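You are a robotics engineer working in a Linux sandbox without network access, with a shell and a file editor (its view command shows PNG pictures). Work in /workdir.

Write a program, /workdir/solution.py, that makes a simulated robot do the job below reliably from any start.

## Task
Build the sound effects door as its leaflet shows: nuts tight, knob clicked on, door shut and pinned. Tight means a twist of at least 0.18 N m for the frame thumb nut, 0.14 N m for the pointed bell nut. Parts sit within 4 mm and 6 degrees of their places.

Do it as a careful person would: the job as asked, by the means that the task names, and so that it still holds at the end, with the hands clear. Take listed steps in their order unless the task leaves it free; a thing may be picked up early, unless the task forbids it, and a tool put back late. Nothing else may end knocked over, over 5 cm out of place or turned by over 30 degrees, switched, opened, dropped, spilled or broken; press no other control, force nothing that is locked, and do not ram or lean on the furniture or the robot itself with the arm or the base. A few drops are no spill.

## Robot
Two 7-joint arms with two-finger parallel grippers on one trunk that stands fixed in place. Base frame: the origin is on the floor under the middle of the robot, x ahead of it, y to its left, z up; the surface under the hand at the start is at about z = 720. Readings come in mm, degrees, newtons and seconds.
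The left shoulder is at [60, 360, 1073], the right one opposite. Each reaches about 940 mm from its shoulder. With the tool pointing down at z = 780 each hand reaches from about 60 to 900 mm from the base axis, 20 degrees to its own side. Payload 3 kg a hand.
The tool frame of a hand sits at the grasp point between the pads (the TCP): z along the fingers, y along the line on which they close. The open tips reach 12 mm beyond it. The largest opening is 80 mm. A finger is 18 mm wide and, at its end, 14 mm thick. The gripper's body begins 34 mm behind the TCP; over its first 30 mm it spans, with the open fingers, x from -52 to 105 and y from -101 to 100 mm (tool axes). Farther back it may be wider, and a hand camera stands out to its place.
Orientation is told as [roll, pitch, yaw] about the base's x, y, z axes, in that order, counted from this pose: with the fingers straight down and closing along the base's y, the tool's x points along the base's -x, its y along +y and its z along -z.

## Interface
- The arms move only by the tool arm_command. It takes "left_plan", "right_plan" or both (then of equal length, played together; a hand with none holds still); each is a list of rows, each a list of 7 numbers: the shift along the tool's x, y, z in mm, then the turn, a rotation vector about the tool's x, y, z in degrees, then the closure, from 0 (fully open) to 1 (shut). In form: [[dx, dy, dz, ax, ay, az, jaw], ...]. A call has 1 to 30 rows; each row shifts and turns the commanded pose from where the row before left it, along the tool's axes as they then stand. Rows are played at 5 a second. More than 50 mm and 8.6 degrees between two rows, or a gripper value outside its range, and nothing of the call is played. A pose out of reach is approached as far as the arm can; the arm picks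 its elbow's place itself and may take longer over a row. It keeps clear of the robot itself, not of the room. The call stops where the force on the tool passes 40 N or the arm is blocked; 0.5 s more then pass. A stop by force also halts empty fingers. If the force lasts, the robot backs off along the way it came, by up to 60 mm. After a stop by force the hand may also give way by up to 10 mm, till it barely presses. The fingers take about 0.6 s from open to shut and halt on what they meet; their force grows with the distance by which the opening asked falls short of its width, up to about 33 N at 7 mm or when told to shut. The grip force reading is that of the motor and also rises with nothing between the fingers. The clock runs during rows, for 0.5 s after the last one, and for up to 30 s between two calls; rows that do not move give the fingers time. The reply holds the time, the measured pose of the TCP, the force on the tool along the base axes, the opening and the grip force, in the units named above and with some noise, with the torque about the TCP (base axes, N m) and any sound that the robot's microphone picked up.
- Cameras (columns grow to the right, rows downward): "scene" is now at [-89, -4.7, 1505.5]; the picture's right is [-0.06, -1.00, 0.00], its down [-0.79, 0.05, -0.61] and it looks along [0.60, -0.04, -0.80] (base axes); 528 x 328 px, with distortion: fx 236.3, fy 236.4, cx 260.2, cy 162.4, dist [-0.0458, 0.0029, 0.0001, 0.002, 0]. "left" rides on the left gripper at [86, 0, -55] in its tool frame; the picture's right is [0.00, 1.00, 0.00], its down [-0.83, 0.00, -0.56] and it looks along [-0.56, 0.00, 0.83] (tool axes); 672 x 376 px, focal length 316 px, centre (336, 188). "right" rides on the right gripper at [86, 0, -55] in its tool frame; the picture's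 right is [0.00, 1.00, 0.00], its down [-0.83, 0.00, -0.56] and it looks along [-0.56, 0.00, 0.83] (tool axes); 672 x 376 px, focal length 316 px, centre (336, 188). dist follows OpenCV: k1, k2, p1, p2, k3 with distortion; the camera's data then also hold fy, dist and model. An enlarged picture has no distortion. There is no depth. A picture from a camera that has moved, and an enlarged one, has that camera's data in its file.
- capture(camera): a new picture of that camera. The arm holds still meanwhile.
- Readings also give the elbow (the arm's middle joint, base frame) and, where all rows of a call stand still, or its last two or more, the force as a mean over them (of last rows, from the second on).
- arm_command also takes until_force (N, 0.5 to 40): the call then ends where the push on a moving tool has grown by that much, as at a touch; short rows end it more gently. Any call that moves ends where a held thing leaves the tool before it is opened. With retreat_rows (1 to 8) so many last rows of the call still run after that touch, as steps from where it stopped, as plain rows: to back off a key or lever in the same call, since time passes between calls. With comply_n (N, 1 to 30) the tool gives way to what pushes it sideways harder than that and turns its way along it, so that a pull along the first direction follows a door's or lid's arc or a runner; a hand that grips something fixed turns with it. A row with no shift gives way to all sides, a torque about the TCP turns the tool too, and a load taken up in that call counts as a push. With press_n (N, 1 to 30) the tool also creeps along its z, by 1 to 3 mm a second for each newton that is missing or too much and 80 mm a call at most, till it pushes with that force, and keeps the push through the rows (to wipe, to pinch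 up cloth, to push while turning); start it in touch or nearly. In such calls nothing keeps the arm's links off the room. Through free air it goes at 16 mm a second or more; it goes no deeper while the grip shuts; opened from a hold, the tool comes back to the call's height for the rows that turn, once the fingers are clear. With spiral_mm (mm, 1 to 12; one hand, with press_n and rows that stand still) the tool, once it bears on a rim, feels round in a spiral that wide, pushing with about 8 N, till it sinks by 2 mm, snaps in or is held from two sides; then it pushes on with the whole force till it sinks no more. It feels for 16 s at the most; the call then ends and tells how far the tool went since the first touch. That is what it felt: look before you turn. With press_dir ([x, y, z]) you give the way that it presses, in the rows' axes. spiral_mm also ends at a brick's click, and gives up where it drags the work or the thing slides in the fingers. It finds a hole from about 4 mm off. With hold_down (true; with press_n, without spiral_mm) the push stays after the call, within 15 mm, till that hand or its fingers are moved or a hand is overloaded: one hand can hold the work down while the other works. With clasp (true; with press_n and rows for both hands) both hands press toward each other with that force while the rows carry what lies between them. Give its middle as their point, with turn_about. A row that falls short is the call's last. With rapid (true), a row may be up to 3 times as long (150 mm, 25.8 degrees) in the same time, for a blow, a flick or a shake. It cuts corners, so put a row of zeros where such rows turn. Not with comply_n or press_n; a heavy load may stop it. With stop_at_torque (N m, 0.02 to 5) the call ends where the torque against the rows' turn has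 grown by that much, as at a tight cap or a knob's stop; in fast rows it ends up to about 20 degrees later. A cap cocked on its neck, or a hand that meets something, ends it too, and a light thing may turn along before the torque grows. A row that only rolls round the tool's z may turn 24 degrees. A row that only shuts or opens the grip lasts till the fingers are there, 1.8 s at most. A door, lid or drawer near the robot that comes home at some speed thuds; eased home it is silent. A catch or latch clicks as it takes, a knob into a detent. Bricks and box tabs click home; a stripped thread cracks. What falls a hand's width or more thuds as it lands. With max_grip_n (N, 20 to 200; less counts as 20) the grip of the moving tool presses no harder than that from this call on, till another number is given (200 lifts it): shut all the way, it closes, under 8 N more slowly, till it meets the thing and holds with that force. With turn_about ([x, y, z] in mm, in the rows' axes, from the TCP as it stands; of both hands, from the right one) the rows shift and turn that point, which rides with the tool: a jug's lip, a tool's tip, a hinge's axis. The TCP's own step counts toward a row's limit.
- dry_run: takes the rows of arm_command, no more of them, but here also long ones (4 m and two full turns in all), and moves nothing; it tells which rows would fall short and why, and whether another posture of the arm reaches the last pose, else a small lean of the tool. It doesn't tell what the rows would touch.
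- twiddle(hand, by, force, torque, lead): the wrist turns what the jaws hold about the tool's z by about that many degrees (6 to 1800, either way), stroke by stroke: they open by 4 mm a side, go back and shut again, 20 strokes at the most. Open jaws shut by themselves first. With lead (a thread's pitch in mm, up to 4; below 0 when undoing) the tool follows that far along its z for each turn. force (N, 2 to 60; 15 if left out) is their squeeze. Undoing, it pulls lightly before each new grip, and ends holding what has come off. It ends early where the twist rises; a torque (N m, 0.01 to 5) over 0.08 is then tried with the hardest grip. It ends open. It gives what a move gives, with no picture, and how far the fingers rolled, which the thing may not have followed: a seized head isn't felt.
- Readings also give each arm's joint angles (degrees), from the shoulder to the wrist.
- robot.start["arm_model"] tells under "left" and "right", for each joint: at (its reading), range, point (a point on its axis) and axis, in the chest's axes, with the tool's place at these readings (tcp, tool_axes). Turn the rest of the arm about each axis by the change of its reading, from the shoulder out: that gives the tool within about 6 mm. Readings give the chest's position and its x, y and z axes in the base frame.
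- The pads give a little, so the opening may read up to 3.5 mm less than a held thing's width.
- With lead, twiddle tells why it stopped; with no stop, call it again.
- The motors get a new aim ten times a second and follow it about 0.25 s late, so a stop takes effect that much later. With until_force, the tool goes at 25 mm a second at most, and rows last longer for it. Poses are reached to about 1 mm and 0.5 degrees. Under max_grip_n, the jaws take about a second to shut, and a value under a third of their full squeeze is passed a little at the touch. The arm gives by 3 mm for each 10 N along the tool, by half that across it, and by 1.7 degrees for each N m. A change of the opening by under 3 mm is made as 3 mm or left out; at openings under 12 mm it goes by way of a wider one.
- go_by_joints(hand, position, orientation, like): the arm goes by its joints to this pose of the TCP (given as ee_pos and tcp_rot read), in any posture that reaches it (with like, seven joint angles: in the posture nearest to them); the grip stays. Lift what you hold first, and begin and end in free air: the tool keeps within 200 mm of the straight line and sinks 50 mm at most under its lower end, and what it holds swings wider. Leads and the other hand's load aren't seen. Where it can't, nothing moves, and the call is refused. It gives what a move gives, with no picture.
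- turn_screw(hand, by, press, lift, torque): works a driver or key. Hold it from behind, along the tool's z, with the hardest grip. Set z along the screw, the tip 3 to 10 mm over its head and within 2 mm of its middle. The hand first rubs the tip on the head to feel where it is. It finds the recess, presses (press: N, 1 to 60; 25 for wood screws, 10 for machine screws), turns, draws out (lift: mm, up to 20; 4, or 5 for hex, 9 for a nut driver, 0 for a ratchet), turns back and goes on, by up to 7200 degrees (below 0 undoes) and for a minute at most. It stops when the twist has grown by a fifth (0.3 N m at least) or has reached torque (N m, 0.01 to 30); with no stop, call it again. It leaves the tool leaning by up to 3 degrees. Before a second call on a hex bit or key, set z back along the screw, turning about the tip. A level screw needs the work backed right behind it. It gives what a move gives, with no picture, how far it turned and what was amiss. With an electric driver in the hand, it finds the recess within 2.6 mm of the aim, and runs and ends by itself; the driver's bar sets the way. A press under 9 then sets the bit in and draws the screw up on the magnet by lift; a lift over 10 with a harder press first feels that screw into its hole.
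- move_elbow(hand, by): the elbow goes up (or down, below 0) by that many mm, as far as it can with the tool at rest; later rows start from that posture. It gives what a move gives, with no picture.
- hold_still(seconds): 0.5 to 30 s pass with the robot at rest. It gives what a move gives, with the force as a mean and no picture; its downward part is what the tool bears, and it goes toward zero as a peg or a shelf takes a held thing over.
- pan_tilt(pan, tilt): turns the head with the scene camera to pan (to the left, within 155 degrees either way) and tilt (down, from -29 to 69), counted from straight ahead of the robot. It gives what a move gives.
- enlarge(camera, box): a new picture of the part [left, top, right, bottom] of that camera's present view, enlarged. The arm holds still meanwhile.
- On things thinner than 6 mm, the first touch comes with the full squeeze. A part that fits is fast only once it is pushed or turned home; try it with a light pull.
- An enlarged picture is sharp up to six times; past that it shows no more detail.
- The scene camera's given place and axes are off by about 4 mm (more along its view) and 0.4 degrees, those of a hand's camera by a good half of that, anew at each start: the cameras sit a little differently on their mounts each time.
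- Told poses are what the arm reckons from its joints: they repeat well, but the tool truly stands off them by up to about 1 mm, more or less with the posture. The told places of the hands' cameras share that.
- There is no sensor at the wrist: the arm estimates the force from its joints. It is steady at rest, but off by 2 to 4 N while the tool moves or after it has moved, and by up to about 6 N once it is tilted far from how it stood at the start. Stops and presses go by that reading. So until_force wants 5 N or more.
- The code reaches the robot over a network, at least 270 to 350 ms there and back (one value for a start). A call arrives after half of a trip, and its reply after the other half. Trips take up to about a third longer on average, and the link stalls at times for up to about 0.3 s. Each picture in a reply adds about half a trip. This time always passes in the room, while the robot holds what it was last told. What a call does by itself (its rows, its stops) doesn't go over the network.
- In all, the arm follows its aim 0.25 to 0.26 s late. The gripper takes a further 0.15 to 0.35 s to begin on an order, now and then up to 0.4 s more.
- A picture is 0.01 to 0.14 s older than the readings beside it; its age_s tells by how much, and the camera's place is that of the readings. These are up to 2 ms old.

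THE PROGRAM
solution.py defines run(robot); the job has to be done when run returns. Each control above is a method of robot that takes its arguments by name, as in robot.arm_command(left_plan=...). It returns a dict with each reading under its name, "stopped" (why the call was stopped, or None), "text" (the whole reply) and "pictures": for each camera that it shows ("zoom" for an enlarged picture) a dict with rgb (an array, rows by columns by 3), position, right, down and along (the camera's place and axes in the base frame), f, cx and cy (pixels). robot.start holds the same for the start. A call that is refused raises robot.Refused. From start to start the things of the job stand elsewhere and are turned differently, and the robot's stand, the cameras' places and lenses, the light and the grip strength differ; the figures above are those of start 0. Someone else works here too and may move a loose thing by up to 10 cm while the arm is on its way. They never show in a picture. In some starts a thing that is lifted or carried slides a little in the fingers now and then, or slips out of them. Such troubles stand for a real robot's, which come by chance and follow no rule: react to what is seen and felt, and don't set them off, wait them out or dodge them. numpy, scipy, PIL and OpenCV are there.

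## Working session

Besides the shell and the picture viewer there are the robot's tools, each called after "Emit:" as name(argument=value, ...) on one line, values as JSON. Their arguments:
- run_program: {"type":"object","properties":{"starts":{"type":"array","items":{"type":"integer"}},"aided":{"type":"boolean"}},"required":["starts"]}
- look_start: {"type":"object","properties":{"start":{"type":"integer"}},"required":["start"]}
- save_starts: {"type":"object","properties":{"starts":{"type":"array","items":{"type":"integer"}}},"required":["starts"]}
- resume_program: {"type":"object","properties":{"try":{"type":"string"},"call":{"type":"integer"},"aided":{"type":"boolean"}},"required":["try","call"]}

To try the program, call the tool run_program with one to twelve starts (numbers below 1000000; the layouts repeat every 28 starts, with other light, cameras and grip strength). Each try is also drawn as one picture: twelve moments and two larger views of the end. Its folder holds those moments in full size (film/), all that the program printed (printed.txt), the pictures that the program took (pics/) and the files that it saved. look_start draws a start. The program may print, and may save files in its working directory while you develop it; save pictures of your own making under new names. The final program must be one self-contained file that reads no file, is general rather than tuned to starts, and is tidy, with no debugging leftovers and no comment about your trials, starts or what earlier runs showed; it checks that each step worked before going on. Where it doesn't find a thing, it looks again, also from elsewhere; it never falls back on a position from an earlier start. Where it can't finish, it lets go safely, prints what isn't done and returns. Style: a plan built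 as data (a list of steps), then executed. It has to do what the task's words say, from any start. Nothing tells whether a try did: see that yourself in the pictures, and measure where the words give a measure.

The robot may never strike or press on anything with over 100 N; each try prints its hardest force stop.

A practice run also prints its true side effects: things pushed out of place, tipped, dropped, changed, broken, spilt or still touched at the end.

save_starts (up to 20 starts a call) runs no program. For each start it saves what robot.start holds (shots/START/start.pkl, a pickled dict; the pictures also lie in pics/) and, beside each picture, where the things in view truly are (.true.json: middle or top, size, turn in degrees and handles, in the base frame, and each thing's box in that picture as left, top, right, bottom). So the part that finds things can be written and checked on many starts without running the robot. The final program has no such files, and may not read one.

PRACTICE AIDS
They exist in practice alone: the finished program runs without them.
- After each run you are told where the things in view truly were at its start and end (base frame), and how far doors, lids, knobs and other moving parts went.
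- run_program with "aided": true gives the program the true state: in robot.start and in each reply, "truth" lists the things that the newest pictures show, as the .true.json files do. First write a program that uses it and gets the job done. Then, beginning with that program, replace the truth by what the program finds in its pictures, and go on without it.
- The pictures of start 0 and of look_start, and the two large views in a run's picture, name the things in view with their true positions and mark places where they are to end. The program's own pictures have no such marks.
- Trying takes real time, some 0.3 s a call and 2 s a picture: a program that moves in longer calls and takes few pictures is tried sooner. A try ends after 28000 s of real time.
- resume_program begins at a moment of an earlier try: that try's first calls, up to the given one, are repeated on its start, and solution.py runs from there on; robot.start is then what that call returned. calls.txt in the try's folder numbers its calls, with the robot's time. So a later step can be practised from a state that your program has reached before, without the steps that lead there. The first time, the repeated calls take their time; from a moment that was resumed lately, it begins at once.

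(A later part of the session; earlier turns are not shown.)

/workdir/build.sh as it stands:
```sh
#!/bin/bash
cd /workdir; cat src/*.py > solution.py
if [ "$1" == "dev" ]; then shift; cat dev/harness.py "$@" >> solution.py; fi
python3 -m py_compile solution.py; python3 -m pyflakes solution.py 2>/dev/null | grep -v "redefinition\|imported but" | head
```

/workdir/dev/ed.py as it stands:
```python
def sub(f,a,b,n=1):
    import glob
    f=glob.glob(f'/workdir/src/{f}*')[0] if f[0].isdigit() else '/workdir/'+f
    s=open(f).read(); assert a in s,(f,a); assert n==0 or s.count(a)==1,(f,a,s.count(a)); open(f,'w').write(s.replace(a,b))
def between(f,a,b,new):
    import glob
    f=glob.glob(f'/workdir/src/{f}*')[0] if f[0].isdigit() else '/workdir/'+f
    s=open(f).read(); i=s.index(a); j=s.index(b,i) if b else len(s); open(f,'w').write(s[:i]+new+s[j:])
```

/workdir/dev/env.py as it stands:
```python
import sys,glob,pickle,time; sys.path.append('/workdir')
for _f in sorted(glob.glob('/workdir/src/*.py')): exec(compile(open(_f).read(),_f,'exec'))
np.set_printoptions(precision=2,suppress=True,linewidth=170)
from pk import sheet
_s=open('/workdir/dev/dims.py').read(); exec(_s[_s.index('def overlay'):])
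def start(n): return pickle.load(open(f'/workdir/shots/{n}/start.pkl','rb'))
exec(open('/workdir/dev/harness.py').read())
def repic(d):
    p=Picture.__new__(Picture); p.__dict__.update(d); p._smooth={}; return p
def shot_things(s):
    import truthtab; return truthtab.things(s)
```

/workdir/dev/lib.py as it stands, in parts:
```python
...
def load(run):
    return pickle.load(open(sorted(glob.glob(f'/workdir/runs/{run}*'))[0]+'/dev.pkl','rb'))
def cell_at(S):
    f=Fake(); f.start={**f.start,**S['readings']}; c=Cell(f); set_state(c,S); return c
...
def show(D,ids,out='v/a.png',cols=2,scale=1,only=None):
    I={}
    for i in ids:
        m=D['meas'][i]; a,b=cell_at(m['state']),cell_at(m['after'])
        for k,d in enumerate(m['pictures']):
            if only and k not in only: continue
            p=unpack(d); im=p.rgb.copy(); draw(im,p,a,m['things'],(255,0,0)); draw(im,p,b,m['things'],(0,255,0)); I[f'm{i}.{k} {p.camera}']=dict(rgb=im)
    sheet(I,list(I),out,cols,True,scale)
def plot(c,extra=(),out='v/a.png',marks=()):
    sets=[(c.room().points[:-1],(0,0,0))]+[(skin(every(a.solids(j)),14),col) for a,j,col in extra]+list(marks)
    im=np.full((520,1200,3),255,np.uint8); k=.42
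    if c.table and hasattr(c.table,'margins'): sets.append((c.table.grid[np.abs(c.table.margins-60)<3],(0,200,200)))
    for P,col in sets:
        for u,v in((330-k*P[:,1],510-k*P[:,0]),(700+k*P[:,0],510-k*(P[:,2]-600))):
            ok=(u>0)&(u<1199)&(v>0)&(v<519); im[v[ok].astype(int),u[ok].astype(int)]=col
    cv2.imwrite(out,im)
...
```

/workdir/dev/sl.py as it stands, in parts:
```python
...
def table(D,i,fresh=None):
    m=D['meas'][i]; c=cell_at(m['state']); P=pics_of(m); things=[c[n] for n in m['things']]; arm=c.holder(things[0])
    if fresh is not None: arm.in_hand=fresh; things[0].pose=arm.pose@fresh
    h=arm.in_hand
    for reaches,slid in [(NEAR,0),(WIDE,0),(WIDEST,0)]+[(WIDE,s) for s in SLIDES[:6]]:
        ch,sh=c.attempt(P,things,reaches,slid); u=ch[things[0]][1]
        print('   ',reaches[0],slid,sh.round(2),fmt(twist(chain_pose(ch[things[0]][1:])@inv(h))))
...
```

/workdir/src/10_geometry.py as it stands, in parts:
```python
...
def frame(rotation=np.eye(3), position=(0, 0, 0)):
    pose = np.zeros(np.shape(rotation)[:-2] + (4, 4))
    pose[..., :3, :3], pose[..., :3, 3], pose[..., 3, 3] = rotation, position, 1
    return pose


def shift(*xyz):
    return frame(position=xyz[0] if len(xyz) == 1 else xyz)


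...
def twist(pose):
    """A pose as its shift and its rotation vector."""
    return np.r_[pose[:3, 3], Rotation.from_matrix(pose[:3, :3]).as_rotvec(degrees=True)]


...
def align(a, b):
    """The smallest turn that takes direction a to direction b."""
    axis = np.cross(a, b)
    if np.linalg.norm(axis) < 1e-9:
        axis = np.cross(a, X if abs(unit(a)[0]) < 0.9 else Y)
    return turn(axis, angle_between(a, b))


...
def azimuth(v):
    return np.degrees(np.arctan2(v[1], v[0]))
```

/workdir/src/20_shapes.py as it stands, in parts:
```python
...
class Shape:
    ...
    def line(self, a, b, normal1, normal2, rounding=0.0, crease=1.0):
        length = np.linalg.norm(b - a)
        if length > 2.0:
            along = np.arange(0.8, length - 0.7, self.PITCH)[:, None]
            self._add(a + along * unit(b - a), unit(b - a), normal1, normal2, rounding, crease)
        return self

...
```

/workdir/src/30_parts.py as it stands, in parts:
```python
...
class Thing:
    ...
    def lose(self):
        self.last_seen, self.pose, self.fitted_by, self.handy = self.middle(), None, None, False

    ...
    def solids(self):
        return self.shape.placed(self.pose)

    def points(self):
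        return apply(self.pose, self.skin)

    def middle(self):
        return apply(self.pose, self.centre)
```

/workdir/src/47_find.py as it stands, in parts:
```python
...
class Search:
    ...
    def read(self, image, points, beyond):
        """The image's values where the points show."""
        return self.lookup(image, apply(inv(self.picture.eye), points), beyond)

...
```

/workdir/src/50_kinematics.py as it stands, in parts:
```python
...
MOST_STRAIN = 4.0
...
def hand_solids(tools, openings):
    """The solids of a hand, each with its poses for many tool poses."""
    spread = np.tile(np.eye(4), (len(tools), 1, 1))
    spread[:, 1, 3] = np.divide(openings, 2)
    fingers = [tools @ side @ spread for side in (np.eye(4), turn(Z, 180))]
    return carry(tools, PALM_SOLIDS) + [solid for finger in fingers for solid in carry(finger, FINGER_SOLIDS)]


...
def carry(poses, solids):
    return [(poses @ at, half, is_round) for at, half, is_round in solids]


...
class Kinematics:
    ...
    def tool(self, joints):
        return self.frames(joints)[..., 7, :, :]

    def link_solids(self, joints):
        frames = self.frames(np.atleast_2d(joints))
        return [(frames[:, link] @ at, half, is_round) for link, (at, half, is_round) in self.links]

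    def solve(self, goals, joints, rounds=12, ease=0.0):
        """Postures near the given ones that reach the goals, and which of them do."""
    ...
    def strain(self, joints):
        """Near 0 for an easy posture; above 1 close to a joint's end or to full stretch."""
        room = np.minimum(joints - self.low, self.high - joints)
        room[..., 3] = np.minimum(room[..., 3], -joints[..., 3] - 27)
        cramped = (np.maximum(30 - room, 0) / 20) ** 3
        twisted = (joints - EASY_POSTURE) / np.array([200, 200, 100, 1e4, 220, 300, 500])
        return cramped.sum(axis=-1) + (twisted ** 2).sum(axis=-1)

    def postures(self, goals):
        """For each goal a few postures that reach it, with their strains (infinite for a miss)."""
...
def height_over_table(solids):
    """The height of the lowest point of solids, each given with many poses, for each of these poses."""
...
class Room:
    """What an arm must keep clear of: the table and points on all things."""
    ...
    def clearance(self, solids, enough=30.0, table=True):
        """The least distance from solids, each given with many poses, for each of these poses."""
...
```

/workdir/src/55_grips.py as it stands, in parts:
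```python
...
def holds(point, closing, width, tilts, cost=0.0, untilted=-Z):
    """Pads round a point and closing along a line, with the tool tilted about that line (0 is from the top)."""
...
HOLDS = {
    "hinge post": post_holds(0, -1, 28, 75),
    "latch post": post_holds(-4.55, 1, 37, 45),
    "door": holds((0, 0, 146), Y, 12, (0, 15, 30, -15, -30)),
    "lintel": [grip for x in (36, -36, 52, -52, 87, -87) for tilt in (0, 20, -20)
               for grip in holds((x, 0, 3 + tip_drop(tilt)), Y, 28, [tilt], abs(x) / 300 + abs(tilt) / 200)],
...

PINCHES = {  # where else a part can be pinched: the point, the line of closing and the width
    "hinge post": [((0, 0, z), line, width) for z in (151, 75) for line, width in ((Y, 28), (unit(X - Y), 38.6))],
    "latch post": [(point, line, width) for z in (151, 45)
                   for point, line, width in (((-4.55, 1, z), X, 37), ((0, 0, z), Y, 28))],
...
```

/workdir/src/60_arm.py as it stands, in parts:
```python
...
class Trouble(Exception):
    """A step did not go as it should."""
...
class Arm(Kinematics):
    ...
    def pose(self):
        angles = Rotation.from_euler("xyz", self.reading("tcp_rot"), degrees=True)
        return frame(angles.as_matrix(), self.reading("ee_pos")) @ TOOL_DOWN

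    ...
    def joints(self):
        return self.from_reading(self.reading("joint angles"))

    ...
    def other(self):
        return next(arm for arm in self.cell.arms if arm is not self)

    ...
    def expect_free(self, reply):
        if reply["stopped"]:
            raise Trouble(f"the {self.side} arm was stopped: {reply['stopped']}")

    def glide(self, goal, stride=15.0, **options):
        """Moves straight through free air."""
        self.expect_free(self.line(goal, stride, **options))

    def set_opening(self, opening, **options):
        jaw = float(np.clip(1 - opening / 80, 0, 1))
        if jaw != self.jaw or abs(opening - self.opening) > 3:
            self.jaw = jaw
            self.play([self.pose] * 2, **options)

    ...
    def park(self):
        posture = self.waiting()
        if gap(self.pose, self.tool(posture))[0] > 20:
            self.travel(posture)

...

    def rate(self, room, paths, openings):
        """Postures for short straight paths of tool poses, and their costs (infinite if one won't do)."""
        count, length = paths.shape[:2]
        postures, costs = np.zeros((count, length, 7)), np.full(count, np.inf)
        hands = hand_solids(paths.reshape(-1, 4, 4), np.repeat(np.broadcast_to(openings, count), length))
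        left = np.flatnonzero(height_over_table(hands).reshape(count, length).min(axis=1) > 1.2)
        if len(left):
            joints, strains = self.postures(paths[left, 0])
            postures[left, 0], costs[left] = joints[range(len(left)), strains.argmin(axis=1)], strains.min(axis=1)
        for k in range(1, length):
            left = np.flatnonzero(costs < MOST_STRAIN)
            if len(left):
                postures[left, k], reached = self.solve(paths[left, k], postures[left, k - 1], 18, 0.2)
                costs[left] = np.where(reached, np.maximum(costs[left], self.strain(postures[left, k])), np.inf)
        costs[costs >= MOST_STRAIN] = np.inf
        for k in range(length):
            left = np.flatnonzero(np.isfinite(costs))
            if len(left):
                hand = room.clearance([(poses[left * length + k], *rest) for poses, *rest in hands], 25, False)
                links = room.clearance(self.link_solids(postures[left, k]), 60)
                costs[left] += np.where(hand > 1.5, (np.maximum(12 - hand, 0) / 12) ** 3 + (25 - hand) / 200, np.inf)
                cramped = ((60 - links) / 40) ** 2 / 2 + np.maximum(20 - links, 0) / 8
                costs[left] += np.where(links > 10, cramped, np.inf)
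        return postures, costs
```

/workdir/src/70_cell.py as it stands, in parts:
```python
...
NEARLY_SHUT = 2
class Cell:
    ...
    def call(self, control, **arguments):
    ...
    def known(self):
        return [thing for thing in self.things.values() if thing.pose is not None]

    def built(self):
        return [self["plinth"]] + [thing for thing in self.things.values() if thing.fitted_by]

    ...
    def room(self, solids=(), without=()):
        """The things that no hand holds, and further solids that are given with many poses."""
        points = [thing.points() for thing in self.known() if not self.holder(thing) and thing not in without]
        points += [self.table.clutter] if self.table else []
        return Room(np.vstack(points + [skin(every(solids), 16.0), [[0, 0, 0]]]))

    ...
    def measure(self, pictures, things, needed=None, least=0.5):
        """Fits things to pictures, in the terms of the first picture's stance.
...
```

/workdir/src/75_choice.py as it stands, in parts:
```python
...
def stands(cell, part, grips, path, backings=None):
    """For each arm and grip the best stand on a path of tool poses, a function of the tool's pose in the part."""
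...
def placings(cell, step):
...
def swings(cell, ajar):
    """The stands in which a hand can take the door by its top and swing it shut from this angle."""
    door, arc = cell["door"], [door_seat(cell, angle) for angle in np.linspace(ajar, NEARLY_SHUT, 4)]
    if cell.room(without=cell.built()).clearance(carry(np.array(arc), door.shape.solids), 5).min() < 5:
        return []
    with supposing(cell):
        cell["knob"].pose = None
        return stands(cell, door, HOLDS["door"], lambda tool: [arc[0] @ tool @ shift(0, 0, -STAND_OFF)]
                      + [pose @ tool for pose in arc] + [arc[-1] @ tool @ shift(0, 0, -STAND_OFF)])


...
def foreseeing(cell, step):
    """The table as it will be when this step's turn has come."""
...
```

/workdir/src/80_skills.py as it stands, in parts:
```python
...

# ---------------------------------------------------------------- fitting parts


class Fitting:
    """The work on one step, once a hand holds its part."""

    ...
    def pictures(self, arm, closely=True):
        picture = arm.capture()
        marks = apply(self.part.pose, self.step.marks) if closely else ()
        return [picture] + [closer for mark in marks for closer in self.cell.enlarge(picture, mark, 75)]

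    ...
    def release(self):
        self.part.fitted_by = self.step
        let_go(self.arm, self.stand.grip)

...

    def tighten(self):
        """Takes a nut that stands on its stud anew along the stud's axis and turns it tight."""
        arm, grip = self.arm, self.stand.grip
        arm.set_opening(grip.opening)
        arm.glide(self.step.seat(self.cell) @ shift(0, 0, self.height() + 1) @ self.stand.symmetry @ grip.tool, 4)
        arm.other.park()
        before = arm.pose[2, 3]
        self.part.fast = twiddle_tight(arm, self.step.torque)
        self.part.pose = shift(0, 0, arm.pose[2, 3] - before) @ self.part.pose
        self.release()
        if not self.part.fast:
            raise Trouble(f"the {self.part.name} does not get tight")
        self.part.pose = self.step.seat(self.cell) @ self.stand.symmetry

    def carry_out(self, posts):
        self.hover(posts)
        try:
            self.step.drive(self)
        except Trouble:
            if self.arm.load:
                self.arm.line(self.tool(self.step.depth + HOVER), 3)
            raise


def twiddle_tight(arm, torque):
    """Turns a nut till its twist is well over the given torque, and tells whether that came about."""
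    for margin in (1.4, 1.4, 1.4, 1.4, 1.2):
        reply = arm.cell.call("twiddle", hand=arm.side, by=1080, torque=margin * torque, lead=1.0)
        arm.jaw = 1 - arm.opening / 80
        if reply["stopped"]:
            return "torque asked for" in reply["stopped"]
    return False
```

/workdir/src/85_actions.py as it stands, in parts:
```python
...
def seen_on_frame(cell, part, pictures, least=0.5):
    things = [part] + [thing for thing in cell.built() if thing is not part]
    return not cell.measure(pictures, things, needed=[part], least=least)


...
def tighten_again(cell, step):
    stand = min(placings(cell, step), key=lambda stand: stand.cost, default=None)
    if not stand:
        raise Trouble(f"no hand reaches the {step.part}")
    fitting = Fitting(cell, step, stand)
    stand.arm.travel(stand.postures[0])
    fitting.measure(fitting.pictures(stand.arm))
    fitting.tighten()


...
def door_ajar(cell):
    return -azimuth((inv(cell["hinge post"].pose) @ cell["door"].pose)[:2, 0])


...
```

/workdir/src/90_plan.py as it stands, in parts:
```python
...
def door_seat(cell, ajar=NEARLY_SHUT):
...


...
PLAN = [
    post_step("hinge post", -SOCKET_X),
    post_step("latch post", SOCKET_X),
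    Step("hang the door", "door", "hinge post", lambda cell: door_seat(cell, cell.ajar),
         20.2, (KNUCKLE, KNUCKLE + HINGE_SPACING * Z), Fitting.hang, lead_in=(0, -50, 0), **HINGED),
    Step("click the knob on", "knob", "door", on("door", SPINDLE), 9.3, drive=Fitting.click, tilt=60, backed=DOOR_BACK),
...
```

```bash
cd /workdir && cat dev/lg.py; python3 dev/lg.py 033_start93 456 466 | cut -c1-420; python3 dev/lg.py 033_start89 88 95 | cut -c1-500
```

```text
import pickle,glob,sys
d=pickle.load(open(glob.glob(f'/workdir/runs/{sys.argv[1]}*')[0]+'/dev.pkl','rb'))
lo,hi=int(sys.argv[2]),int(sys.argv[3]) if len(sys.argv)>3 else 10**6
for n,c,kw,r in d['log']:
    if lo<=n<=hi and c not in('capture','enlarge'):
        for h in 'left','right':
            if h+'_plan' in kw or kw.get('hand')==h:
                print(n,c[:7],h[0],len(kw.get(h+'_plan',[])),r.get('clock'),*[r.get(h+'_'+k) for k in('ee_pos','tcp_rot','grip_width','grip_force','ft_force','ft_torque')],{k:v for k,v in kw.items() if not k.endswith('plan') and k not in('hand','like','position','orientation')} or '')
457 arm_com r 3 1401.0 [626.0, 97.1, 995.6] [-0.3, 1.3, 48.5] 21.1 41.1 [-1.0, 0.3, -1.9] [0.25, -0.16, -0.02] 
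458 arm_com r 7 1403.5 [626.8, 97.6, 987.2] [0.0, 1.5, 48.5] 21.1 41.2 [-0.5, 0.5, -1.2] [0.08, -0.04, 0.06] {'until_force': 6}
459 arm_com r 2 1405.2 [626.8, 97.7, 987.2] [0.0, 1.5, 48.5] 30.9 0.1 [-0.4, 0.9, -1.4] [0.07, -0.04, 0.07] 
460 arm_com r 1 1406.3 [627.0, 97.5, 988.8] [0.3, 0.0, 48.5] 30.9 0.1 [0.1, 1.2, -2.5] [0.06, -0.01, -0.08] 
461 arm_com l 19 1411.1 [330.0, 520.8, 1099.9] [-0.3, 0.1, 0.0] 34.5 0.2 [0.3, 0.1, -1.0] [0.02, -0.02, -0.15] 
462 twiddle r 0 1474.5 [626.9, 97.2, 992.2] [0.7, 0.6, -72.1] 34.1 0.1 [1.0, 0.8, -2.1] [0.11, 0.05, -0.11] {'by': 1080, 'torque': 0.196, 'lead': 1.0}
463 twiddle r 0 1536.5 [626.9, 96.7, 993.1] [1.1, 0.1, -62.4] 33.5 0.0 [-0.9, 1.0, -2.7] [0.04, -0.07, 0.09] {'by': 1080, 'torque': 0.196, 'lead': 1.0}
464 twiddle r 0 1566.1 [625.9, 96.5, 1001.7] [-1.2, -0.5, 117.8] 0.3 0.0 [0.4, 0.3, -1.6] [0.29, -0.01, -0.06] {'by': 1080, 'torque': 0.196, 'lead': 1.0}
465 arm_com r 2 1567.8 [625.9, 96.5, 1001.7] [-1.2, -0.5, 117.8] 30.3 0.0 [0.5, 0.4, -1.8] [0.3, 0.0, -0.07] 
466 arm_com r 8 1570.3 [624.8, 95.2, 1076.8] [-1.2, -0.5, 117.9] 30.3 0.0 [-0.3, 0.6, -3.1] [0.22, -0.08, -0.15] 
88 arm_com l 7 217.3 [751.5, 87.0, 789.4] [0.0, 0.0, 20.4] 12.5 30.3 [-0.6, -0.9, -2.1] [0.17, -0.16, -0.06] 
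91 arm_com l 20 223.9 [496.2, -62.0, 789.7] [0.1, 0.2, -60.2] 12.5 30.3 [-2.6, 0.4, -1.5] [-0.13, -0.21, -0.21] 
94 arm_com l 4 226.9 [498.7, -69.2, 777.1] [1.5, -4.8, -60.7] 12.5 30.0 [0.0, -0.4, -0.1] [0.07, 0.02, -0.09] 
95 arm_com l 5 228.7 [498.2, -69.1, 777.6] [1.5, -4.9, -60.8] 12.5 29.9 [-1.8, -1.1, 0.5] [0.16, -0.12, -0.09] 
```

```bash
cd /workdir && cat > dev/tw.py <<'E'
import pickle,glob,sys
for p in sorted(glob.glob('/workdir/runs/03[0-9]*/dev.pkl')):
    if len(sys.argv)>1 and sys.argv[1] not in p: continue
    d=pickle.load(open(p,'rb')); prev=None; out=[]; cur=''
    for n,c,kw,r in d['log']:
        if c=='twiddle':
            h=kw['hand']; z0=prev[h+'_ee_pos'][2]
            if not cur: cur=f"{h[0]}{z0:.0f} F{prev[h+'_ft_force'][2]:+.1f}:"
            cur+=f" {r[h+'_ee_pos'][2]-z0:+.1f}/{r.get('fingers rolled') or 0:.0f}"
        elif cur: out.append(cur); cur=''
        if 'left_ee_pos' in r: prev=r
    print(p.split('/')[3][4:],' | '.join(out))
E
python3 dev/tw.py
```

```text
start1 
start12 
start15 
start16 
start17 l966 F+1.2: -4.4/1080 -3.3/1000 +0.6/111 | r966 F+0.5: -1.6/1020 -2.8/900 -1.1/263 | r988 F+0.4: -3.3/980 -2.4/910 -0.5/596
start19 
start21 
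start22 l966 F-1.5: -2.6/1080 -2.0/1010 +0.6/160
start26 
start27 
start1 l966 F+0.8: -2.9/1080 -0.9/1010 +0.0/84 | l966 F+0.2: -2.5/1080 -0.9/990 -0.4/64 | l988 F+0.2: -2.2/1080 -1.2/940 -0.4/149
start12 l963 F+0.6: +0.9/1080 +2.4/890 +0.7/184 | l967 F-0.8: -3.9/1080 -4.0/1000 -0.2/87 | l988 F-1.5: -4.3/1080 -3.0/900 -0.5/184
start15 l965 F+1.4: -3.0/1080 -4.2/990 -0.4/111 | l974 F+2.4: -2.9/1080 -2.8/927 -0.3/167 | l988 F+1.8: -3.7/1080 -2.2/910 -0.2/184
start16 l966 F-0.1: -2.2/1080 -2.5/980 +0.2/115 | l965 F-1.7: -2.2/1080 -1.0/990 +0.1/108 | l988 F-0.5: -2.8/1080 -1.0/950 -0.3/287
start19 l966 F-0.4: -3.8/1080 -4.6/1000 -0.5/108 | l958 F-0.4: +0.2/53 | l966 F-1.1: -4.6/1080 -3.4/1020 -0.1/86 | l988 F+0.4: -4.6/1080 -4.5/920 -0.2/146
start21 l966 F+0.0: -3.0/1080 -2.0/900 -0.3/155 | l966 F+1.3: -3.5/1050 -1.8/900 -0.2/209 | l988 F-0.4: -3.2/1080 -1.7/910 -0.5/135
start22 l962 F-1.3: -2.3/1080 -2.8/1010 +0.7/108 | l966 F-2.0: -1.9/1080 -1.8/1020 +0.1/184 | l989 F-1.7: -1.9/1080 -3.1/1080 +0.1/457
start25 l966 F-0.2: -2.6/1080 -3.4/1000 +1.3/212 | l966 F+0.1: -3.1/1080 -2.6/1020 -0.4/63 | l988 F+0.1: -2.8/1080 -1.4/950 -0.4/224
start26 l966 F+1.0: -3.7/1080 -2.0/1000 -0.1/108 | r965 F-0.8: -2.2/1020 -2.6/900 -0.1/209 | l988 F+0.2: -1.7/1080 -0.9/920 -0.9/135
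start27 l965 F-0.5: -1.4/1080 -1.8/920 +0.3/184 | l965 F-1.4: -3.1/1080 -2.6/900 -0.5/184 | l988 F-2.0: -3.0/1080 -2.5/920 -0.2/149
start62 l966 F+2.5: -1.9/1080 -3.2/1010 -0.4/114 | l966 F+2.0: -2.9/1020 -3.3/900 -0.4/208 | l989 F+2.6: -3.0/1080 -2.1/930 -0.9/146
start64 r966 F+1.2: -3.9/1010 -1.7/900 -0.4/289 | r965 F-0.4: -2.0/1000 -2.8/900 +0.1/260 | r989 F+0.0: -2.4/970 -3.1/900 -0.8/318
start84 r966 F+0.0: -2.3/1020 -1.9/900 -0.3/276 | r965 F-1.1: -2.0/1010 -2.1/900 -0.7/282 | l987 F+0.1: -1.7/1080 -0.9/940 -0.3/160
start86 l965 F+1.4: -2.1/1080 -1.3/980 +0.1/129 | l966 F+0.3: -3.0/1080 -1.6/1000 +0.0/87 | l988 F+0.5: -3.1/1080 -0.4/930 +0.3/135
start87 l966 F+0.5: -4.7/1080 -3.4/1000 +0.6/85 | l966 F-0.6: -2.6/1080 -2.7/1010 -0.6/59 | l988 F-0.6: -3.2/1080 -2.6/920 -0.4/170
start88 l965 F-1.1: -1.3/1080 -1.4/980 -1.0/195 | l965 F+0.6: -2.2/1080 -1.1/1010 -0.4/184 | l988 F+1.2: -1.8/1080 -2.1/940 -0.2/141
start89 l965 F+1.5: -3.0/1080 -1.7/990 -0.2/108 | l966 F-0.7: -3.1/1080 -0.6/1010 +0.0/64 | l988 F+0.8: -2.6/1080 -1.9/920 -0.6/170
start91 l966 F-0.3: -3.2/1080 -2.8/1010 -0.3/94 | r966 F+1.4: -4.5/1010 -3.8/900 -1.0/234 | r986 F+0.8: -4.8/1010 -2.6/910 +0.2/249
start93 l966 F+0.4: -3.6/1080 -2.9/1000 +0.3/114 | l966 F-0.9: -2.4/1080 -2.2/1020 +0.0/64 | r989 F-1.6: +3.4/1020 +0.9/890 +8.6/180 | l1005 F-0.7: +0.4/0
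start94 l965 F-1.5: -2.1/1080 -1.8/1020 +0.6/149 | r966 F+0.6: -2.2/1020 -2.6/900 -0.9/208 | l989 F-0.6: -2.9/1080 -1.7/940 +0.0/135
start95 
start97 l965 F-1.7: -4.1/1080 -2.1/980 -0.7/125 | l965 F-1.5: -3.1/1080 -2.7/1000 -0.5/87 | r988 F-2.2: -3.0/1010 -2.4/910 -0.7/235
```

```bash
cd /workdir && cat > /tmp/d.py <<'E'
exec(open('/workdir/dev/lib.py').read())
D=load('033_start95'); c=cell_at(D['states']['shut door'])
print(c.ajar,door_ajar(c))
for a in (door_ajar(c),c.ajar):
    arc=[door_seat(c,x) for x in np.linspace(a,NEARLY_SHUT,4)]
    print(c.room(without=c.built()).clearance(carry(np.array(arc),c['door'].shape.solids),5), len(swings(c,a)))
c0=cell_at(D['states']['fit hinge post'])
for step in PLAN[2:5]:
    with foreseeing(c0,step):
        f=placings(c0,step) if step.drive else swings(c0,c0.ajar); print(step.title,[(s.arm.side,round(s.grip.tilt),round(s.cost,1)) for s in f])
print(c0['plinth'].pose[:3,3],c['plinth'].pose[:3,3])
plot(c)
D=load('033_start89'); m=D['meas'][2]; c=cell_at(m['after']); a=c.arms[0]
print(a.joints.round(), c.room().clearance(a.link_solids(a.joints),60), [c.room().clearance([s],60).round(1) for s in a.solids(a.joints)])
for n,cn,kw,r in D['log']:
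    if n in(94,): print(np.round(kw['left_plan'],1), r['text'][-700:])
plot(c,[(a,a.joints,Rd)],'v/b.png')
E
OMP_NUM_THREADS=1 python3 /tmp/d.py
```

```text
55 51.67049480277228
[5. 5. 5. 5.] 0
[5. 5. 5. 5.] 0
hang the door [('left', 15, np.float64(0.8)), ('left', 0, np.float64(0.8)), ('left', 15, np.float64(0.7)), ('left', 15, np.float64(0.7)), ('left', 0, np.float64(0.7)), ('left', 30, np.float64(0.5)), ('left', 30, np.float64(0.4))]
click the knob on [('left', 14, np.float64(1.5)), ('left', 45, np.float64(2.1)), ('left', 45, np.float64(1.6)), ('left', 45, np.float64(1.9)), ('left', 35, np.float64(1.5)), ('left', 53, np.float64(1.6)), ('left', 53, np.float64(1.8)), ('left', 25, np.float64(1.5)), ('left', 35, np.float64(1.4)), ('left', 45, np.float64(1.4)), ('left', 25, np.float64(1.4)), ('left', 14, np.float64(1.4)), ('left', 0, np.float64(1.4)), ('left', 0, np.float64(1.4))]
shut the door [('left', 0, np.float64(1.1)), ('left', 0, np.float64(1.0))]
[642.07 215.   760.  ] [640.71 216.41 757.9 ]
[ -31.   36.  -13. -113.   15.  148.    6.] [60.] [array([19.2]), array([27.5]), array([4.1]), array([60.]), array([60.]), array([14.]), array([24.6]), array([43.5]), array([38.6]), array([34.7]), array([46.7]), array([44.]), array([42.4]), array([49.2]), array([50.7]), array([50.6]), array([51.4]), array([60.]), array([60.]), array([60.]), array([60.]), array([60.]), array([60.]), array([60.]), array([60.])]
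[[-0.3  0.1 11.8  0.  -0.3 -0.1  1. ]
 [-0.2  0.1 11.8  0.  -0.3 -0.1  1. ]
 [-0.2  0.1 11.8  0.  -0.3 -0.1  1. ]
 [-0.1  0.1 11.8  0.  -0.3 -0.1  1. ]] 73.9]
right_ee_pos: [331.1, -520.4, 1100.1]
right_tcp_rot: [0.0, 0.1, 0.1]
right_ft_force: [-1.4, -1.0, -1.2]
right_ft_torque: [0.06, 0.02, 0.07]
right_grip_width: 80.1
right_grip_force: 0.1
right_joint angles: [-17.3, -45.5, -11.3, 153.7, -8.5, 71.4, -22.7]
right_elbow: [-106.2, -324.9, 1351.9]
left joints allow a turn about the tool's z of: [230.0, -170.0]
chest position: [0.2, -0.3, 1072.9]
chest axes: [[1.0, 0.0, -0.0003], [0.0, 1.0, 0.0001], [0.0003, -0.0001, 1.0]]
head pan, tilt: [14.2, 48.0]
stops so far: 1, the hardest at 40 N
stopped in row 4 (left hand): the force on the tool passed its limit at 40 N (the readings are from after the stop); the commanded pose is now the measured one
```

View /workdir/v/b.png

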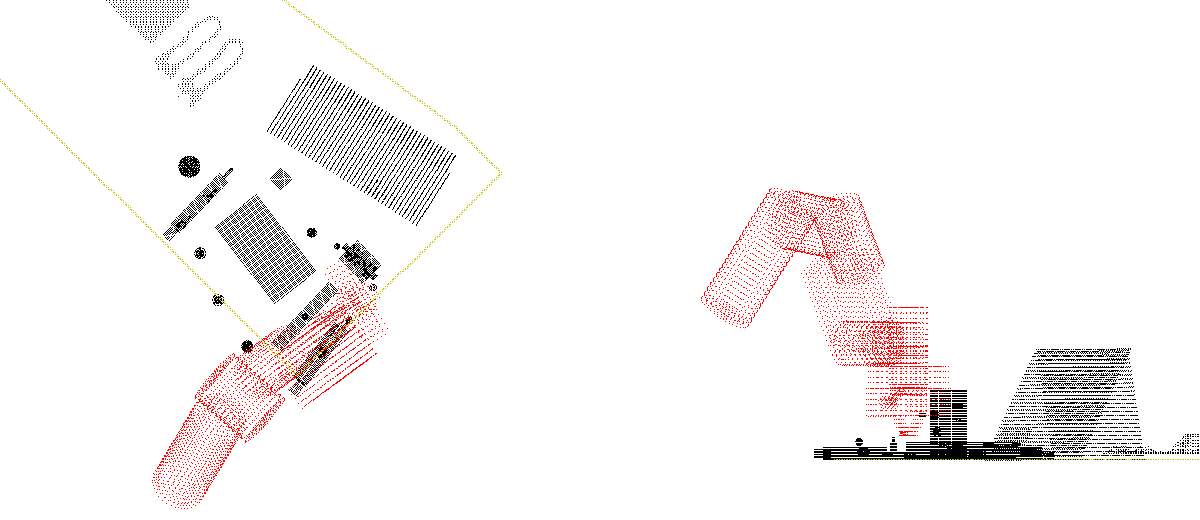

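```bash
cd /workdir && cat > /tmp/d.py <<'E'
exec(open('/workdir/dev/lib.py').read())
D=load('033_start89'); m=D['meas'][2]; c=cell_at(m['after']); a=c.arms[0]
for dz in (0,-6,-12,-24,-47):
    H=hand_solids((shift(0,0,dz)@a.pose)[None],12.5)
    print(dz,{t.name:Room(t.points()).clearance(H,30,False).round(1)[0] for t in c.known() if t.name in('door','door rest','latch post','lintel')},Room(c.table.clutter).clearance(H,30,False))
print(c['door'].pose[:3,3],azimuth(c['door'].pose[:3,0]),c['door'].middle())
for k in D['states']: 
    cc=cell_at(D['states'][k]); 
    if k.startswith(('bring pin','recover 94','fit door')): print(k,cc['door'].pose[:3,3],azimuth(cc['door'].pose[:3,0]))
print(a.pose.round(2), twist(a.in_hand))
show(D,[2,3],only=[0])
E
OMP_NUM_THREADS=1 python3 /tmp/d.py; grep -n "door" runs/033_start89/log.txt | cut -c1-170 | head -12
```

```text
0 {'latch post': np.float64(30.0), 'door': np.float64(4.0), 'lintel': np.float64(30.0), 'door rest': np.float64(30.0)} [30.]
-6 {'latch post': np.float64(30.0), 'door': np.float64(-2.0), 'lintel': np.float64(30.0), 'door rest': np.float64(30.0)} [30.]
-12 {'latch post': np.float64(30.0), 'door': np.float64(-8.0), 'lintel': np.float64(30.0), 'door rest': np.float64(30.0)} [30.]
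-24 {'latch post': np.float64(27.4), 'door': np.float64(-8.7), 'lintel': np.float64(30.0), 'door rest': np.float64(30.0)} [30.]
-47 {'latch post': np.float64(21.0), 'door': np.float64(-2.0), 'lintel': np.float64(25.5), 'door rest': np.float64(29.9)} [30.]
[591.67 -71.33 727.99] -136.28378896737883 [591.24 -68.98 805.83]
bring pin [626.56 147.9  762.7 ] -142.96186968388602
recover 94 [591.67 -71.33 727.99] -136.28378896737883
fit door [610.6  -68.33 727.74] -135.47816680191463
[[ -0.5    0.87  -0.   496.2 ]
 [  0.87   0.5    0.   -62.  ]
 [  0.    -0.    -1.   789.7 ]
 [  0.     0.     0.     1.  ]] [  35.68    0.21    6.77  125.91    0.01 -128.52]
2:  [12] f1 scene door 0.87/0.00 [589.9 -74.5 805.9] [582.0, -65.0, 806.0] yaw -136.0 tilt 90
30:[94] Trouble with the step 'pin the door': the left arm was stopped: stopped in row 4 (left hand): the force on the tool passed its limit at 40 N (the readings are fro
34:  [108] f36 scene door 0.86/0.50 [610.2 -66.0 805.6] [600.0, -62.0, 806.0] yaw -135.0 tilt 90
79:== fit door call 269 t=676 cpu=266 mem=246
80:  fetch door r15@149 0.2
81:  [273] m27 r1 door 0.84 
82:  [278] m28 r1 door* 0.85 
83:  [282] m29 r2 door* 0.83 
84:  [294] m30 r9 door* 0.80 
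86:  [305] m31 r6 door 0.80 
99:  [357] m37 s1 plinth 0.92 | door 0.85 [0.3 -2.4 -0.3 0.3 -0.1 -2.3] 
106:  [395] m40 l4 knob 0.97 | door 0.80 [-0.2 2.0 -0.2 0.1 0.1 1.0] 
```

```bash
cd /workdir && cat > /tmp/d.py <<'E'
exec(open('/workdir/dev/lib.py').read())
D=load('033_start95'); c=cell_at(D['states']['shut door'])
a=door_ajar(c); arc=[door_seat(c,x) for x in np.linspace(a,NEARLY_SHUT,4)]
c['knob'].pose=None
for arm in c.arms:
  room=c.room(arm.other.solids(arm.other.parked,loaded=False),without=[c['door']])
  for g in HOLDS['door']:
    path=np.array([arc[0]@g.tool@shift(0,0,-75)]+[p@g.tool for p in arc]+[arc[-1]@g.tool@shift(0,0,-75)])
    J,S=arm.postures(path); 
    j=J[0,S[0].argmin()][None]; ss=[S[0].min()]
    for k in range(1,6):
        j,ok=arm.solve(path[k][None],j,18,.2); ss.append(arm.strain(j)[0] if ok[0] else np.inf)
    print(arm.side[0],round(g.tilt),g.tool[:3,2].round(1),'hand',room.clearance(hand_solids(path,g.opening),25,False).round(1),'strain',np.round(ss,1),S.min(axis=1).round(1))
E
OMP_NUM_THREADS=1 python3 /tmp/d.py
```

```text
l 0 [ 0.  0. -1.] hand [25.  -2.7  7.9 13.6 12.3 25. ] strain [0.1 0.1 0.1 0.1 0.1 0.1] [0.1 0.1 0.1 0.1 0.1 0.1]
l 0 [ 0.  0. -1.] hand [25.  -2.7  7.9 20.7 14.6 25. ] strain [0. 0. 0. 0. 0. 0.] [0. 0. 0. 0. 0. 0.]
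l 15 [-0.3  0.  -1. ] hand [25.  -2.7 -4.7 16.2 -1.8 25. ] strain [0.1 0.1 0.1 0.1 0.1 0.1] [0.1 0.1 0.1 0.1 0.1 0.1]
l 15 [-0.3  0.  -1. ] hand [25.  -2.7 -4.7 16.2 14.8 25. ] strain [0.  0.  0.  0.  0.1 0. ] [0.  0.  0.  0.  0.1 0. ]
l 30 [-0.5  0.  -0.9] hand [ 25.   -1.2 -17.9   1.3  -8.1  24.8] strain [0.1 0.2 0.2 0.1 0.1 0.1] [0.1 0.2 0.2 0.1 0.1 0.1]
l 30 [-0.5  0.  -0.9] hand [ 25.   -1.2 -17.9   1.3  11.5  24.8] strain [0.1 0.1 0.2 0.1 0.5 0.3] [0.1 0.1 0.1 0.2 0.5 0.3]
l 15 [ 0.3  0.  -1. ] hand [25.  -2.7  4.1  7.7 12.3 25. ] strain [0.1 0.1 0.1 0.1 0.1 0.1] [0.1 0.1 0.1 0.1 0.1 0.1]
l 15 [ 0.3  0.  -1. ] hand [25.  -2.7 11.2  6.5  0.5 25. ] strain [0. 0. 0. 0. 0. 0.] [0. 0. 0. 0. 0. 0.]
l 30 [ 0.5  0.  -0.9] hand [25.  -5.4 -2.5  2.4  8.1 25. ] strain [0.2 0.2 0.1 0.1 0.1 0.1] [0.2 0.2 0.1 0.1 0.1 0.1]
l 30 [ 0.5  0.  -0.9] hand [ 25.   -4.4  -7.2 -10.7 -12.4  25. ] strain [0.1 0.  0.  0.  0.  0.1] [0.1 0.  0.  0.  0.  0.1]
r 0 [ 0.  0. -1.] hand [25.  -2.7  7.9 13.6 12.3 25. ] strain [inf inf inf inf inf inf] [inf inf inf inf inf inf]
r 0 [ 0.  0. -1.] hand [25.  -2.7  7.9 20.7 14.6 25. ] strain [inf inf inf inf inf inf] [inf inf inf inf inf inf]
r 15 [-0.3  0.  -1. ] hand [25.  -2.7 -4.7 16.2 -1.8 25. ] strain [0.2 0.4 0.2 0.2 0.2 0.2] [0.2 0.4 0.2 0.2 0.2 0.2]
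r 15 [-0.3  0.  -1. ] hand [25.  -2.7 -4.7 16.2 14.8 25. ] strain [0.2 0.3 0.1 0.1 0.1 0.1] [0.2 0.3 0.1 0.1 0.1 0.1]
r 30 [-0.5  0.  -0.9] hand [ 25.   -1.2 -17.9   1.3  -8.1  24.8] strain [0.2 0.2 0.2 0.2 0.2 0.2] [0.2 0.2 0.2 0.2 0.2 0.2]
r 30 [-0.5  0.  -0.9] hand [ 25.   -1.2 -17.9   1.3  11.5  24.8] strain [0.2 0.2 0.2 0.1 0.1 0.1] [0.2 0.2 0.2 0.1 0.1 0.1]
r 15 [ 0.3  0.  -1. ] hand [25.  -2.7  4.1  7.7 12.3 25. ] strain [inf inf inf inf inf inf] [inf inf inf inf inf inf]
r 15 [ 0.3  0.  -1. ] hand [25.  -2.7 11.2  6.5  0.5 25. ] strain [inf inf inf inf inf inf] [inf inf inf inf inf inf]
r 30 [ 0.5  0.  -0.9] hand [25.  -5.4 -2.5  2.4  8.1 25. ] strain [inf inf inf inf inf inf] [inf inf inf inf inf inf]
r 30 [ 0.5  0.  -0.9] hand [ 25.   -4.4  -7.2 -10.7 -12.4  25. ] strain [inf inf inf inf inf inf] [inf inf inf inf inf inf]
```

```bash
cd /workdir && cat > /tmp/e.py <<'E'
exec(open('/workdir/dev/ed.py').read())
between('60','''    def rate(self, room''',None,'''    def rate(self, room, paths, openings):
        """Postures for short paths of tool poses, and their costs (infinite if one won't do)."""
        count, length = paths.shape[:2]
        postures, costs = np.zeros((count, length, 7)), np.full(count, np.inf)
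        openings = np.broadcast_to(openings, count)
        hands = hand_solids(paths.reshape(-1, 4, 4), np.repeat(openings, length))
        left = np.flatnonzero(height_over_table(hands).reshape(count, length).min(axis=1) > 1.2)
        if len(left):
            joints, strains = self.postures(paths[left, 0])
            postures[left, 0], costs[left] = joints[range(len(left)), strains.argmin(axis=1)], strains.min(axis=1)
        for k in range(1, length):
            left = np.flatnonzero(costs < MOST_STRAIN)
            if len(left):
                postures[left, k], reached = self.solve(paths[left, k], postures[left, k - 1], 18, 0.2)
                costs[left] = np.where(reached, np.maximum(costs[left], self.strain(postures[left, k])), np.inf)
        costs[costs >= MOST_STRAIN] = np.inf
        for k in range(length):
            left = np.flatnonzero(np.isfinite(costs))
            if len(left):
                links = room.clearance(self.link_solids(postures[left, k]), 60)
                cramped = ((60 - links) / 40) ** 2 / 2 + np.maximum(20 - links, 0) / 8
                costs[left] += np.where(links > 10, cramped, np.inf)
        left = np.flatnonzero(np.isfinite(costs))
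        if len(left):
            hand = swept_clearance(room, paths[left], openings[left])
            costs[left] += np.where(hand > 1.5, (np.maximum(12 - hand, 0) / 11) ** 3 + (25 - hand) / 200, np.inf)
        return postures, costs


def swept_clearance(room, paths, openings):
    """How close (25 at the most) a hand comes to anything on each of many paths that run straight from pose to pose."""
    corners, least = paths.swapaxes(0, 1), np.full(len(paths), 25.0)
    stages = [(tools, 25) for tools in corners]
    for a, b in zip(corners, corners[1:]):
        length = np.linalg.norm((b - a)[:, :3, 3], axis=1).max()
        stages += [(tools, 9) for tools in np.linspace(a, b, int(length / 12) + 2)[1:-1]]
    for tools, enough in stages:
        left = np.flatnonzero(least > 0)
        if len(left):
            clear = room.clearance(hand_solids(tools[left], openings[left]), enough, False)
            least[left] = np.where(clear < enough, np.minimum(least[left], clear), least[left])
    return least
''')
sub('60','''    def glide(self, goal, stride=15.0, **options):
        """Moves straight through free air."""
        self.expect_free(self.line(goal, stride, **options))
''','''    def glide(self, goal, stride=15.0):
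        """Moves straight through free air, and stops at an unexpected touch."""
        self.expect_free(self.line(goal, stride, until_force=12))
''')
sub('55','''

PINCHES = {''','''SWING_HOLDS = [grip for x, z in ((0, 158), (25, 158), (0, 150))     # high ones keep the palm over the posts' studs
               for grip in holds((x, 0, z), Y, 12, (0, 15, 30, -15, -30))]


PINCHES = {''')
sub('75','''    door, arc = cell["door"], [door_seat(cell, angle) for angle in np.linspace(ajar, NEARLY_SHUT, 4)]
''','''    door, arc = cell["door"], [door_seat(cell, angle) for angle in np.linspace(ajar, NEARLY_SHUT, int(ajar / 5) + 2)]
''')
sub('75','''stands(cell, door, HOLDS["door"], lambda''','''stands(cell, door, SWING_HOLDS, lambda''')
between('80','''    def tighten(self):''','''    def carry_out''','''    def tighten(self):
        """Turns a nut that stands on its stud till its twist is well over what is asked.

        The hand is set anew on the stud's axis after each few strokes, since it wanders while it turns.
        """
        arm, grip, height, stopped = self.arm, self.stand.grip, self.height(), None
        arm.set_opening(grip.opening)
        arm.other.park()
        for margin in 8 * [1.4] + 2 * [1.2]:
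            self.part.pose = self.step.seat(self.cell) @ shift(0, 0, height) @ self.stand.symmetry
            tool = shift(Z) @ self.part.pose @ grip.tool
            arm.glide(frame((align(arm.pose[:3, 2], tool[:3, 2]) @ arm.pose)[:3, :3], tool[:3, 3]), 4)
            stopped = self.cell.call("twiddle", hand=arm.side, by=360 * TURNS_AT_A_GO, lead=THREAD_PITCH,
                                     torque=margin * self.step.torque)["stopped"]
            arm.jaw, height = 1 - arm.opening / 80, max(height - TURNS_AT_A_GO * THREAD_PITCH, 0)
            if stopped:
                break
        self.part.fast = "torque asked for" in (stopped or "")
        self.release()
        if not self.part.fast:
            raise Trouble(f"the {self.part.name} does not get tight")
        self.part.pose = self.step.seat(self.cell) @ self.stand.symmetry

''')
between('80','''

def twiddle_tight''',None,'')
sub('80','''# ---------------------------------------------------------------- fitting parts

''','''# ---------------------------------------------------------------- fitting parts

THREAD_PITCH, TURNS_AT_A_GO = 1.0, 1.5

''')
sub('85','''    fitting.measure(fitting.pictures(stand.arm))
    fitting.tighten()
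''','''    if not seen_on_frame(cell, fitting.part, fitting.pictures(stand.arm)):
        fitting.part.lose()
        raise Trouble(f"the {step.part} is not seen on its stud")
    fitting.tighten()
''')
E
python3 /tmp/e.py && grep -n "glide(" src/*.py | cut -c1-170 && sed -n 52,68p src/55_grips.py && cat > /tmp/d.py <<'E'
exec(open('/workdir/dev/lib.py').read())
D=load('033_start95'); c=cell_at(D['states']['shut door'])
for a in (30,45,51.7,55,80,105):
    t=time.time(); print(a,[(s.arm.side[0],round(s.grip.tilt),s.grip.tool[:3,3].round().tolist(),round(float(s.cost),1)) for s in sorted(swings(c,a),key=lambda s:s.cost)[:4]],'%.1fs'%(time.time()-t))
E
OMP_NUM_THREADS=1 python3 /tmp/d.py
```

```text
src/60_arm.py:85:    def glide(self, goal, stride=15.0):
src/80_skills.py:28:    arm.glide(arm.pose @ shift(0, 0, -STAND_OFF), 10)
src/80_skills.py:50:    arm.glide(shift(0, 0, LIFT) @ arm.pose, 8)
src/80_skills.py:86:    arm.glide(shift(0, 0, height) @ pose @ inv(arm.in_hand))
src/80_skills.py:116:    arm.glide(shift(away[:3, 3] - pushed[:3, 3]) @ arm.pose, 8)
src/80_skills.py:173:        self.arm.glide(self.tool(self.step.depth + HOVER, self.step.lead_in))
src/80_skills.py:174:        self.arm.glide(self.tool(self.step.depth + HOVER), 8)
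src/80_skills.py:182:        self.arm.glide(self.tool(self.step.depth + 3), 3)
src/80_skills.py:214:        backer.glide(shift(-8.5 * push) @ moved @ backer.tool(postures[1]), 5)
src/80_skills.py:224:        backer.glide(backer.tool(postures[0]))
src/80_skills.py:264:            arm.glide(frame((align(arm.pose[:3, 2], tool[:3, 2]) @ arm.pose)[:3, :3], tool[:3, 3]), 4)
    for tilt in (40, 50, 65, 90, 115, 130):
        found += holds((tip_drop(90 - tilt) - 4.8, 0, 35), Y, 13.7, [tilt])
    for tilt in (65, 90, 115):
        found += holds((tip_drop(90 - tilt) - 4.8, 0, 14), Y, 5.9, [tilt], 0.3)
    for tilt in (0, 20, -20, 40, -40):
        found += holds((tip_drop(tilt) - 4.8, 0, PIN_LENGTH / 2), Z, PIN_LENGTH, [tilt], 0.8, -X)
    return found


HOLDS = {
    "hinge post": post_holds(0, -1, 28, 75),
    "latch post": post_holds(-4.55, 1, 37, 45),
    "door": holds((0, 0, 146), Y, 12, (0, 15, 30, -15, -30)),
    "lintel": [grip for x in (36, -36, 52, -52, 87, -87) for tilt in (0, 20, -20)
               for grip in holds((x, 0, 3 + tip_drop(tilt)), Y, 28, [tilt], abs(x) / 300 + abs(tilt) / 200)],
    "thumb nut": nut_holds(25.5, 3.5),
    "bell nut": nut_holds(21.5, 3.0),
30 [('l', 0, [0.0, 0.0, 162.0], 0.1), ('l', 0, [0.0, 0.0, 154.0], 0.1), ('l', 0, [0.0, 0.0, 162.0], 0.1), ('l', 0, [0.0, 0.0, 154.0], 0.2)] 0.5s
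45 [('l', 15, [-1.0, 0.0, 161.0], 0.3), ('l', 15, [-1.0, 0.0, 161.0], 0.6), ('l', 0, [0.0, 0.0, 162.0], 0.7), ('l', 0, [25.0, 0.0, 162.0], 0.7)] 0.5s
51.7 [('l', 15, [-1.0, 0.0, 161.0], 0.6), ('l', 15, [-1.0, 0.0, 161.0], 0.7), ('l', 0, [0.0, 0.0, 162.0], 0.7), ('l', 0, [25.0, 0.0, 162.0], 0.7)] 0.4s
55 [('l', 0, [0.0, 0.0, 162.0], 0.7), ('l', 0, [25.0, 0.0, 162.0], 0.7), ('l', 15, [-1.0, 0.0, 161.0], 0.7), ('l', 0, [25.0, 0.0, 162.0], 0.8)] 0.5s
80 [('l', 15, [-1.0, 0.0, 161.0], 0.6), ('l', 0, [0.0, 0.0, 162.0], 0.7), ('l', 0, [25.0, 0.0, 162.0], 0.7), ('l', 15, [-1.0, 0.0, 161.0], 1.6)] 0.4s
105 [('l', 15, [-1.0, 0.0, 161.0], 0.7), ('l', 0, [0.0, 0.0, 162.0], 0.7), ('l', 0, [25.0, 0.0, 162.0], 0.7)] 0.4s
```

```bash
cd /workdir && ./build.sh dev && (OMP_NUM_THREADS=1 timeout 560 python3 dev/fake.py 1 22 11 > /tmp/a.txt 2>&1 & OMP_NUM_THREADS=1 timeout 560 python3 dev/fake.py 12 5 16 > /tmp/b.txt 2>&1; wait); cut -c1-400 /tmp/a.txt /tmp/b.txt
```

```text
1 MO ajar 105 | MOVE knob l45 4.0 | !! 'click the knob on': the left arm was stopped: touch. | Tr Traceback (most recent call last):
  File "/workdir/src/95_run.py", line 37, in recover
    follow_moves(cell, Search(overview))
                       ~~~~~~^^^^^^^^^^
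  File "/workdir/src/47_find.py", line 35, in __init__
    self.middle = picture.eye[:3, 3] + picture.eye[:3, 2] * (TABLE_Z - picture.eye[2, 3]) / picture.eye[2, 2]
                  ^^^^^^^^^^^
AttributeError: 'NoneType' object has no attribute 'eye'
 119s
22 MOVE pin r90 1.0 | !! 'pin the door': the right arm was stopped: touch. | Tr Traceback (most recent call last):
  File "/workdir/src/95_run.py", line 37, in recover
    follow_moves(cell, Search(overview))
                       ~~~~~~^^^^^^^^^^
  File "/workdir/src/47_find.py", line 35, in __init__
    self.middle = picture.eye[:3, 3] + picture.eye[:3, 2] * (TABLE_Z - picture.eye[2, 3]) / picture.eye[2, 2]
                  ^^^^^^^^^^^
AttributeError: 'NoneType' object has no attribute 'eye'
 22s
11 MOVE secon l0 0.3 | !! 'tighten a thumb nut on the latch post': the left arm was stopped: touch. | Tr Traceback (most recent call last):
  File "/workdir/src/95_run.py", line 37, in recover
    follow_moves(cell, Search(overview))
                       ~~~~~~^^^^^^^^^^
  File "/workdir/src/47_find.py", line 35, in __init__
    self.middle = picture.eye[:3, 3] + picture.eye[:3, 2] * (TABLE_Z - picture.eye[2, 3]) / picture.eye[2, 2]
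                  ^^^^^^^^^^^
AttributeError: 'NoneType' object has no attribute 'eye'
 21s
12 hinge l105@-18>r105@150>l70@76 2.8 | latch l90@-17>r45@153 1.4 337s
5 MOVE pin l90 0.8 | !! 'pin the door': the left arm was stopped: touch. | Tr Traceback (most recent call last):
  File "/workdir/src/95_run.py", line 37, in recover
    follow_moves(cell, Search(overview))
                       ~~~~~~^^^^^^^^^^
  File "/workdir/src/47_find.py", line 35, in __init__
    self.middle = picture.eye[:3, 3] + picture.eye[:3, 2] * (TABLE_Z - picture.eye[2, 3]) / picture.eye[2, 2]
                  ^^^^^^^^^^^
AttributeError: 'NoneType' object has no attribute 'eye'
 41s
16 MOVE knob l25 0.5 | !! 'click the knob on': the left arm was stopped: touch. | Tr Traceback (most recent call last):
  File "/workdir/src/95_run.py", line 37, in recover
    follow_moves(cell, Search(overview))
                       ~~~~~~^^^^^^^^^^
  File "/workdir/src/47_find.py", line 35, in __init__
    self.middle = picture.eye[:3, 3] + picture.eye[:3, 2] * (TABLE_Z - picture.eye[2, 3]) / picture.eye[2, 2]
                  ^^^^^^^^^^^
AttributeError: 'NoneType' object has no attribute 'eye'
 23s
```

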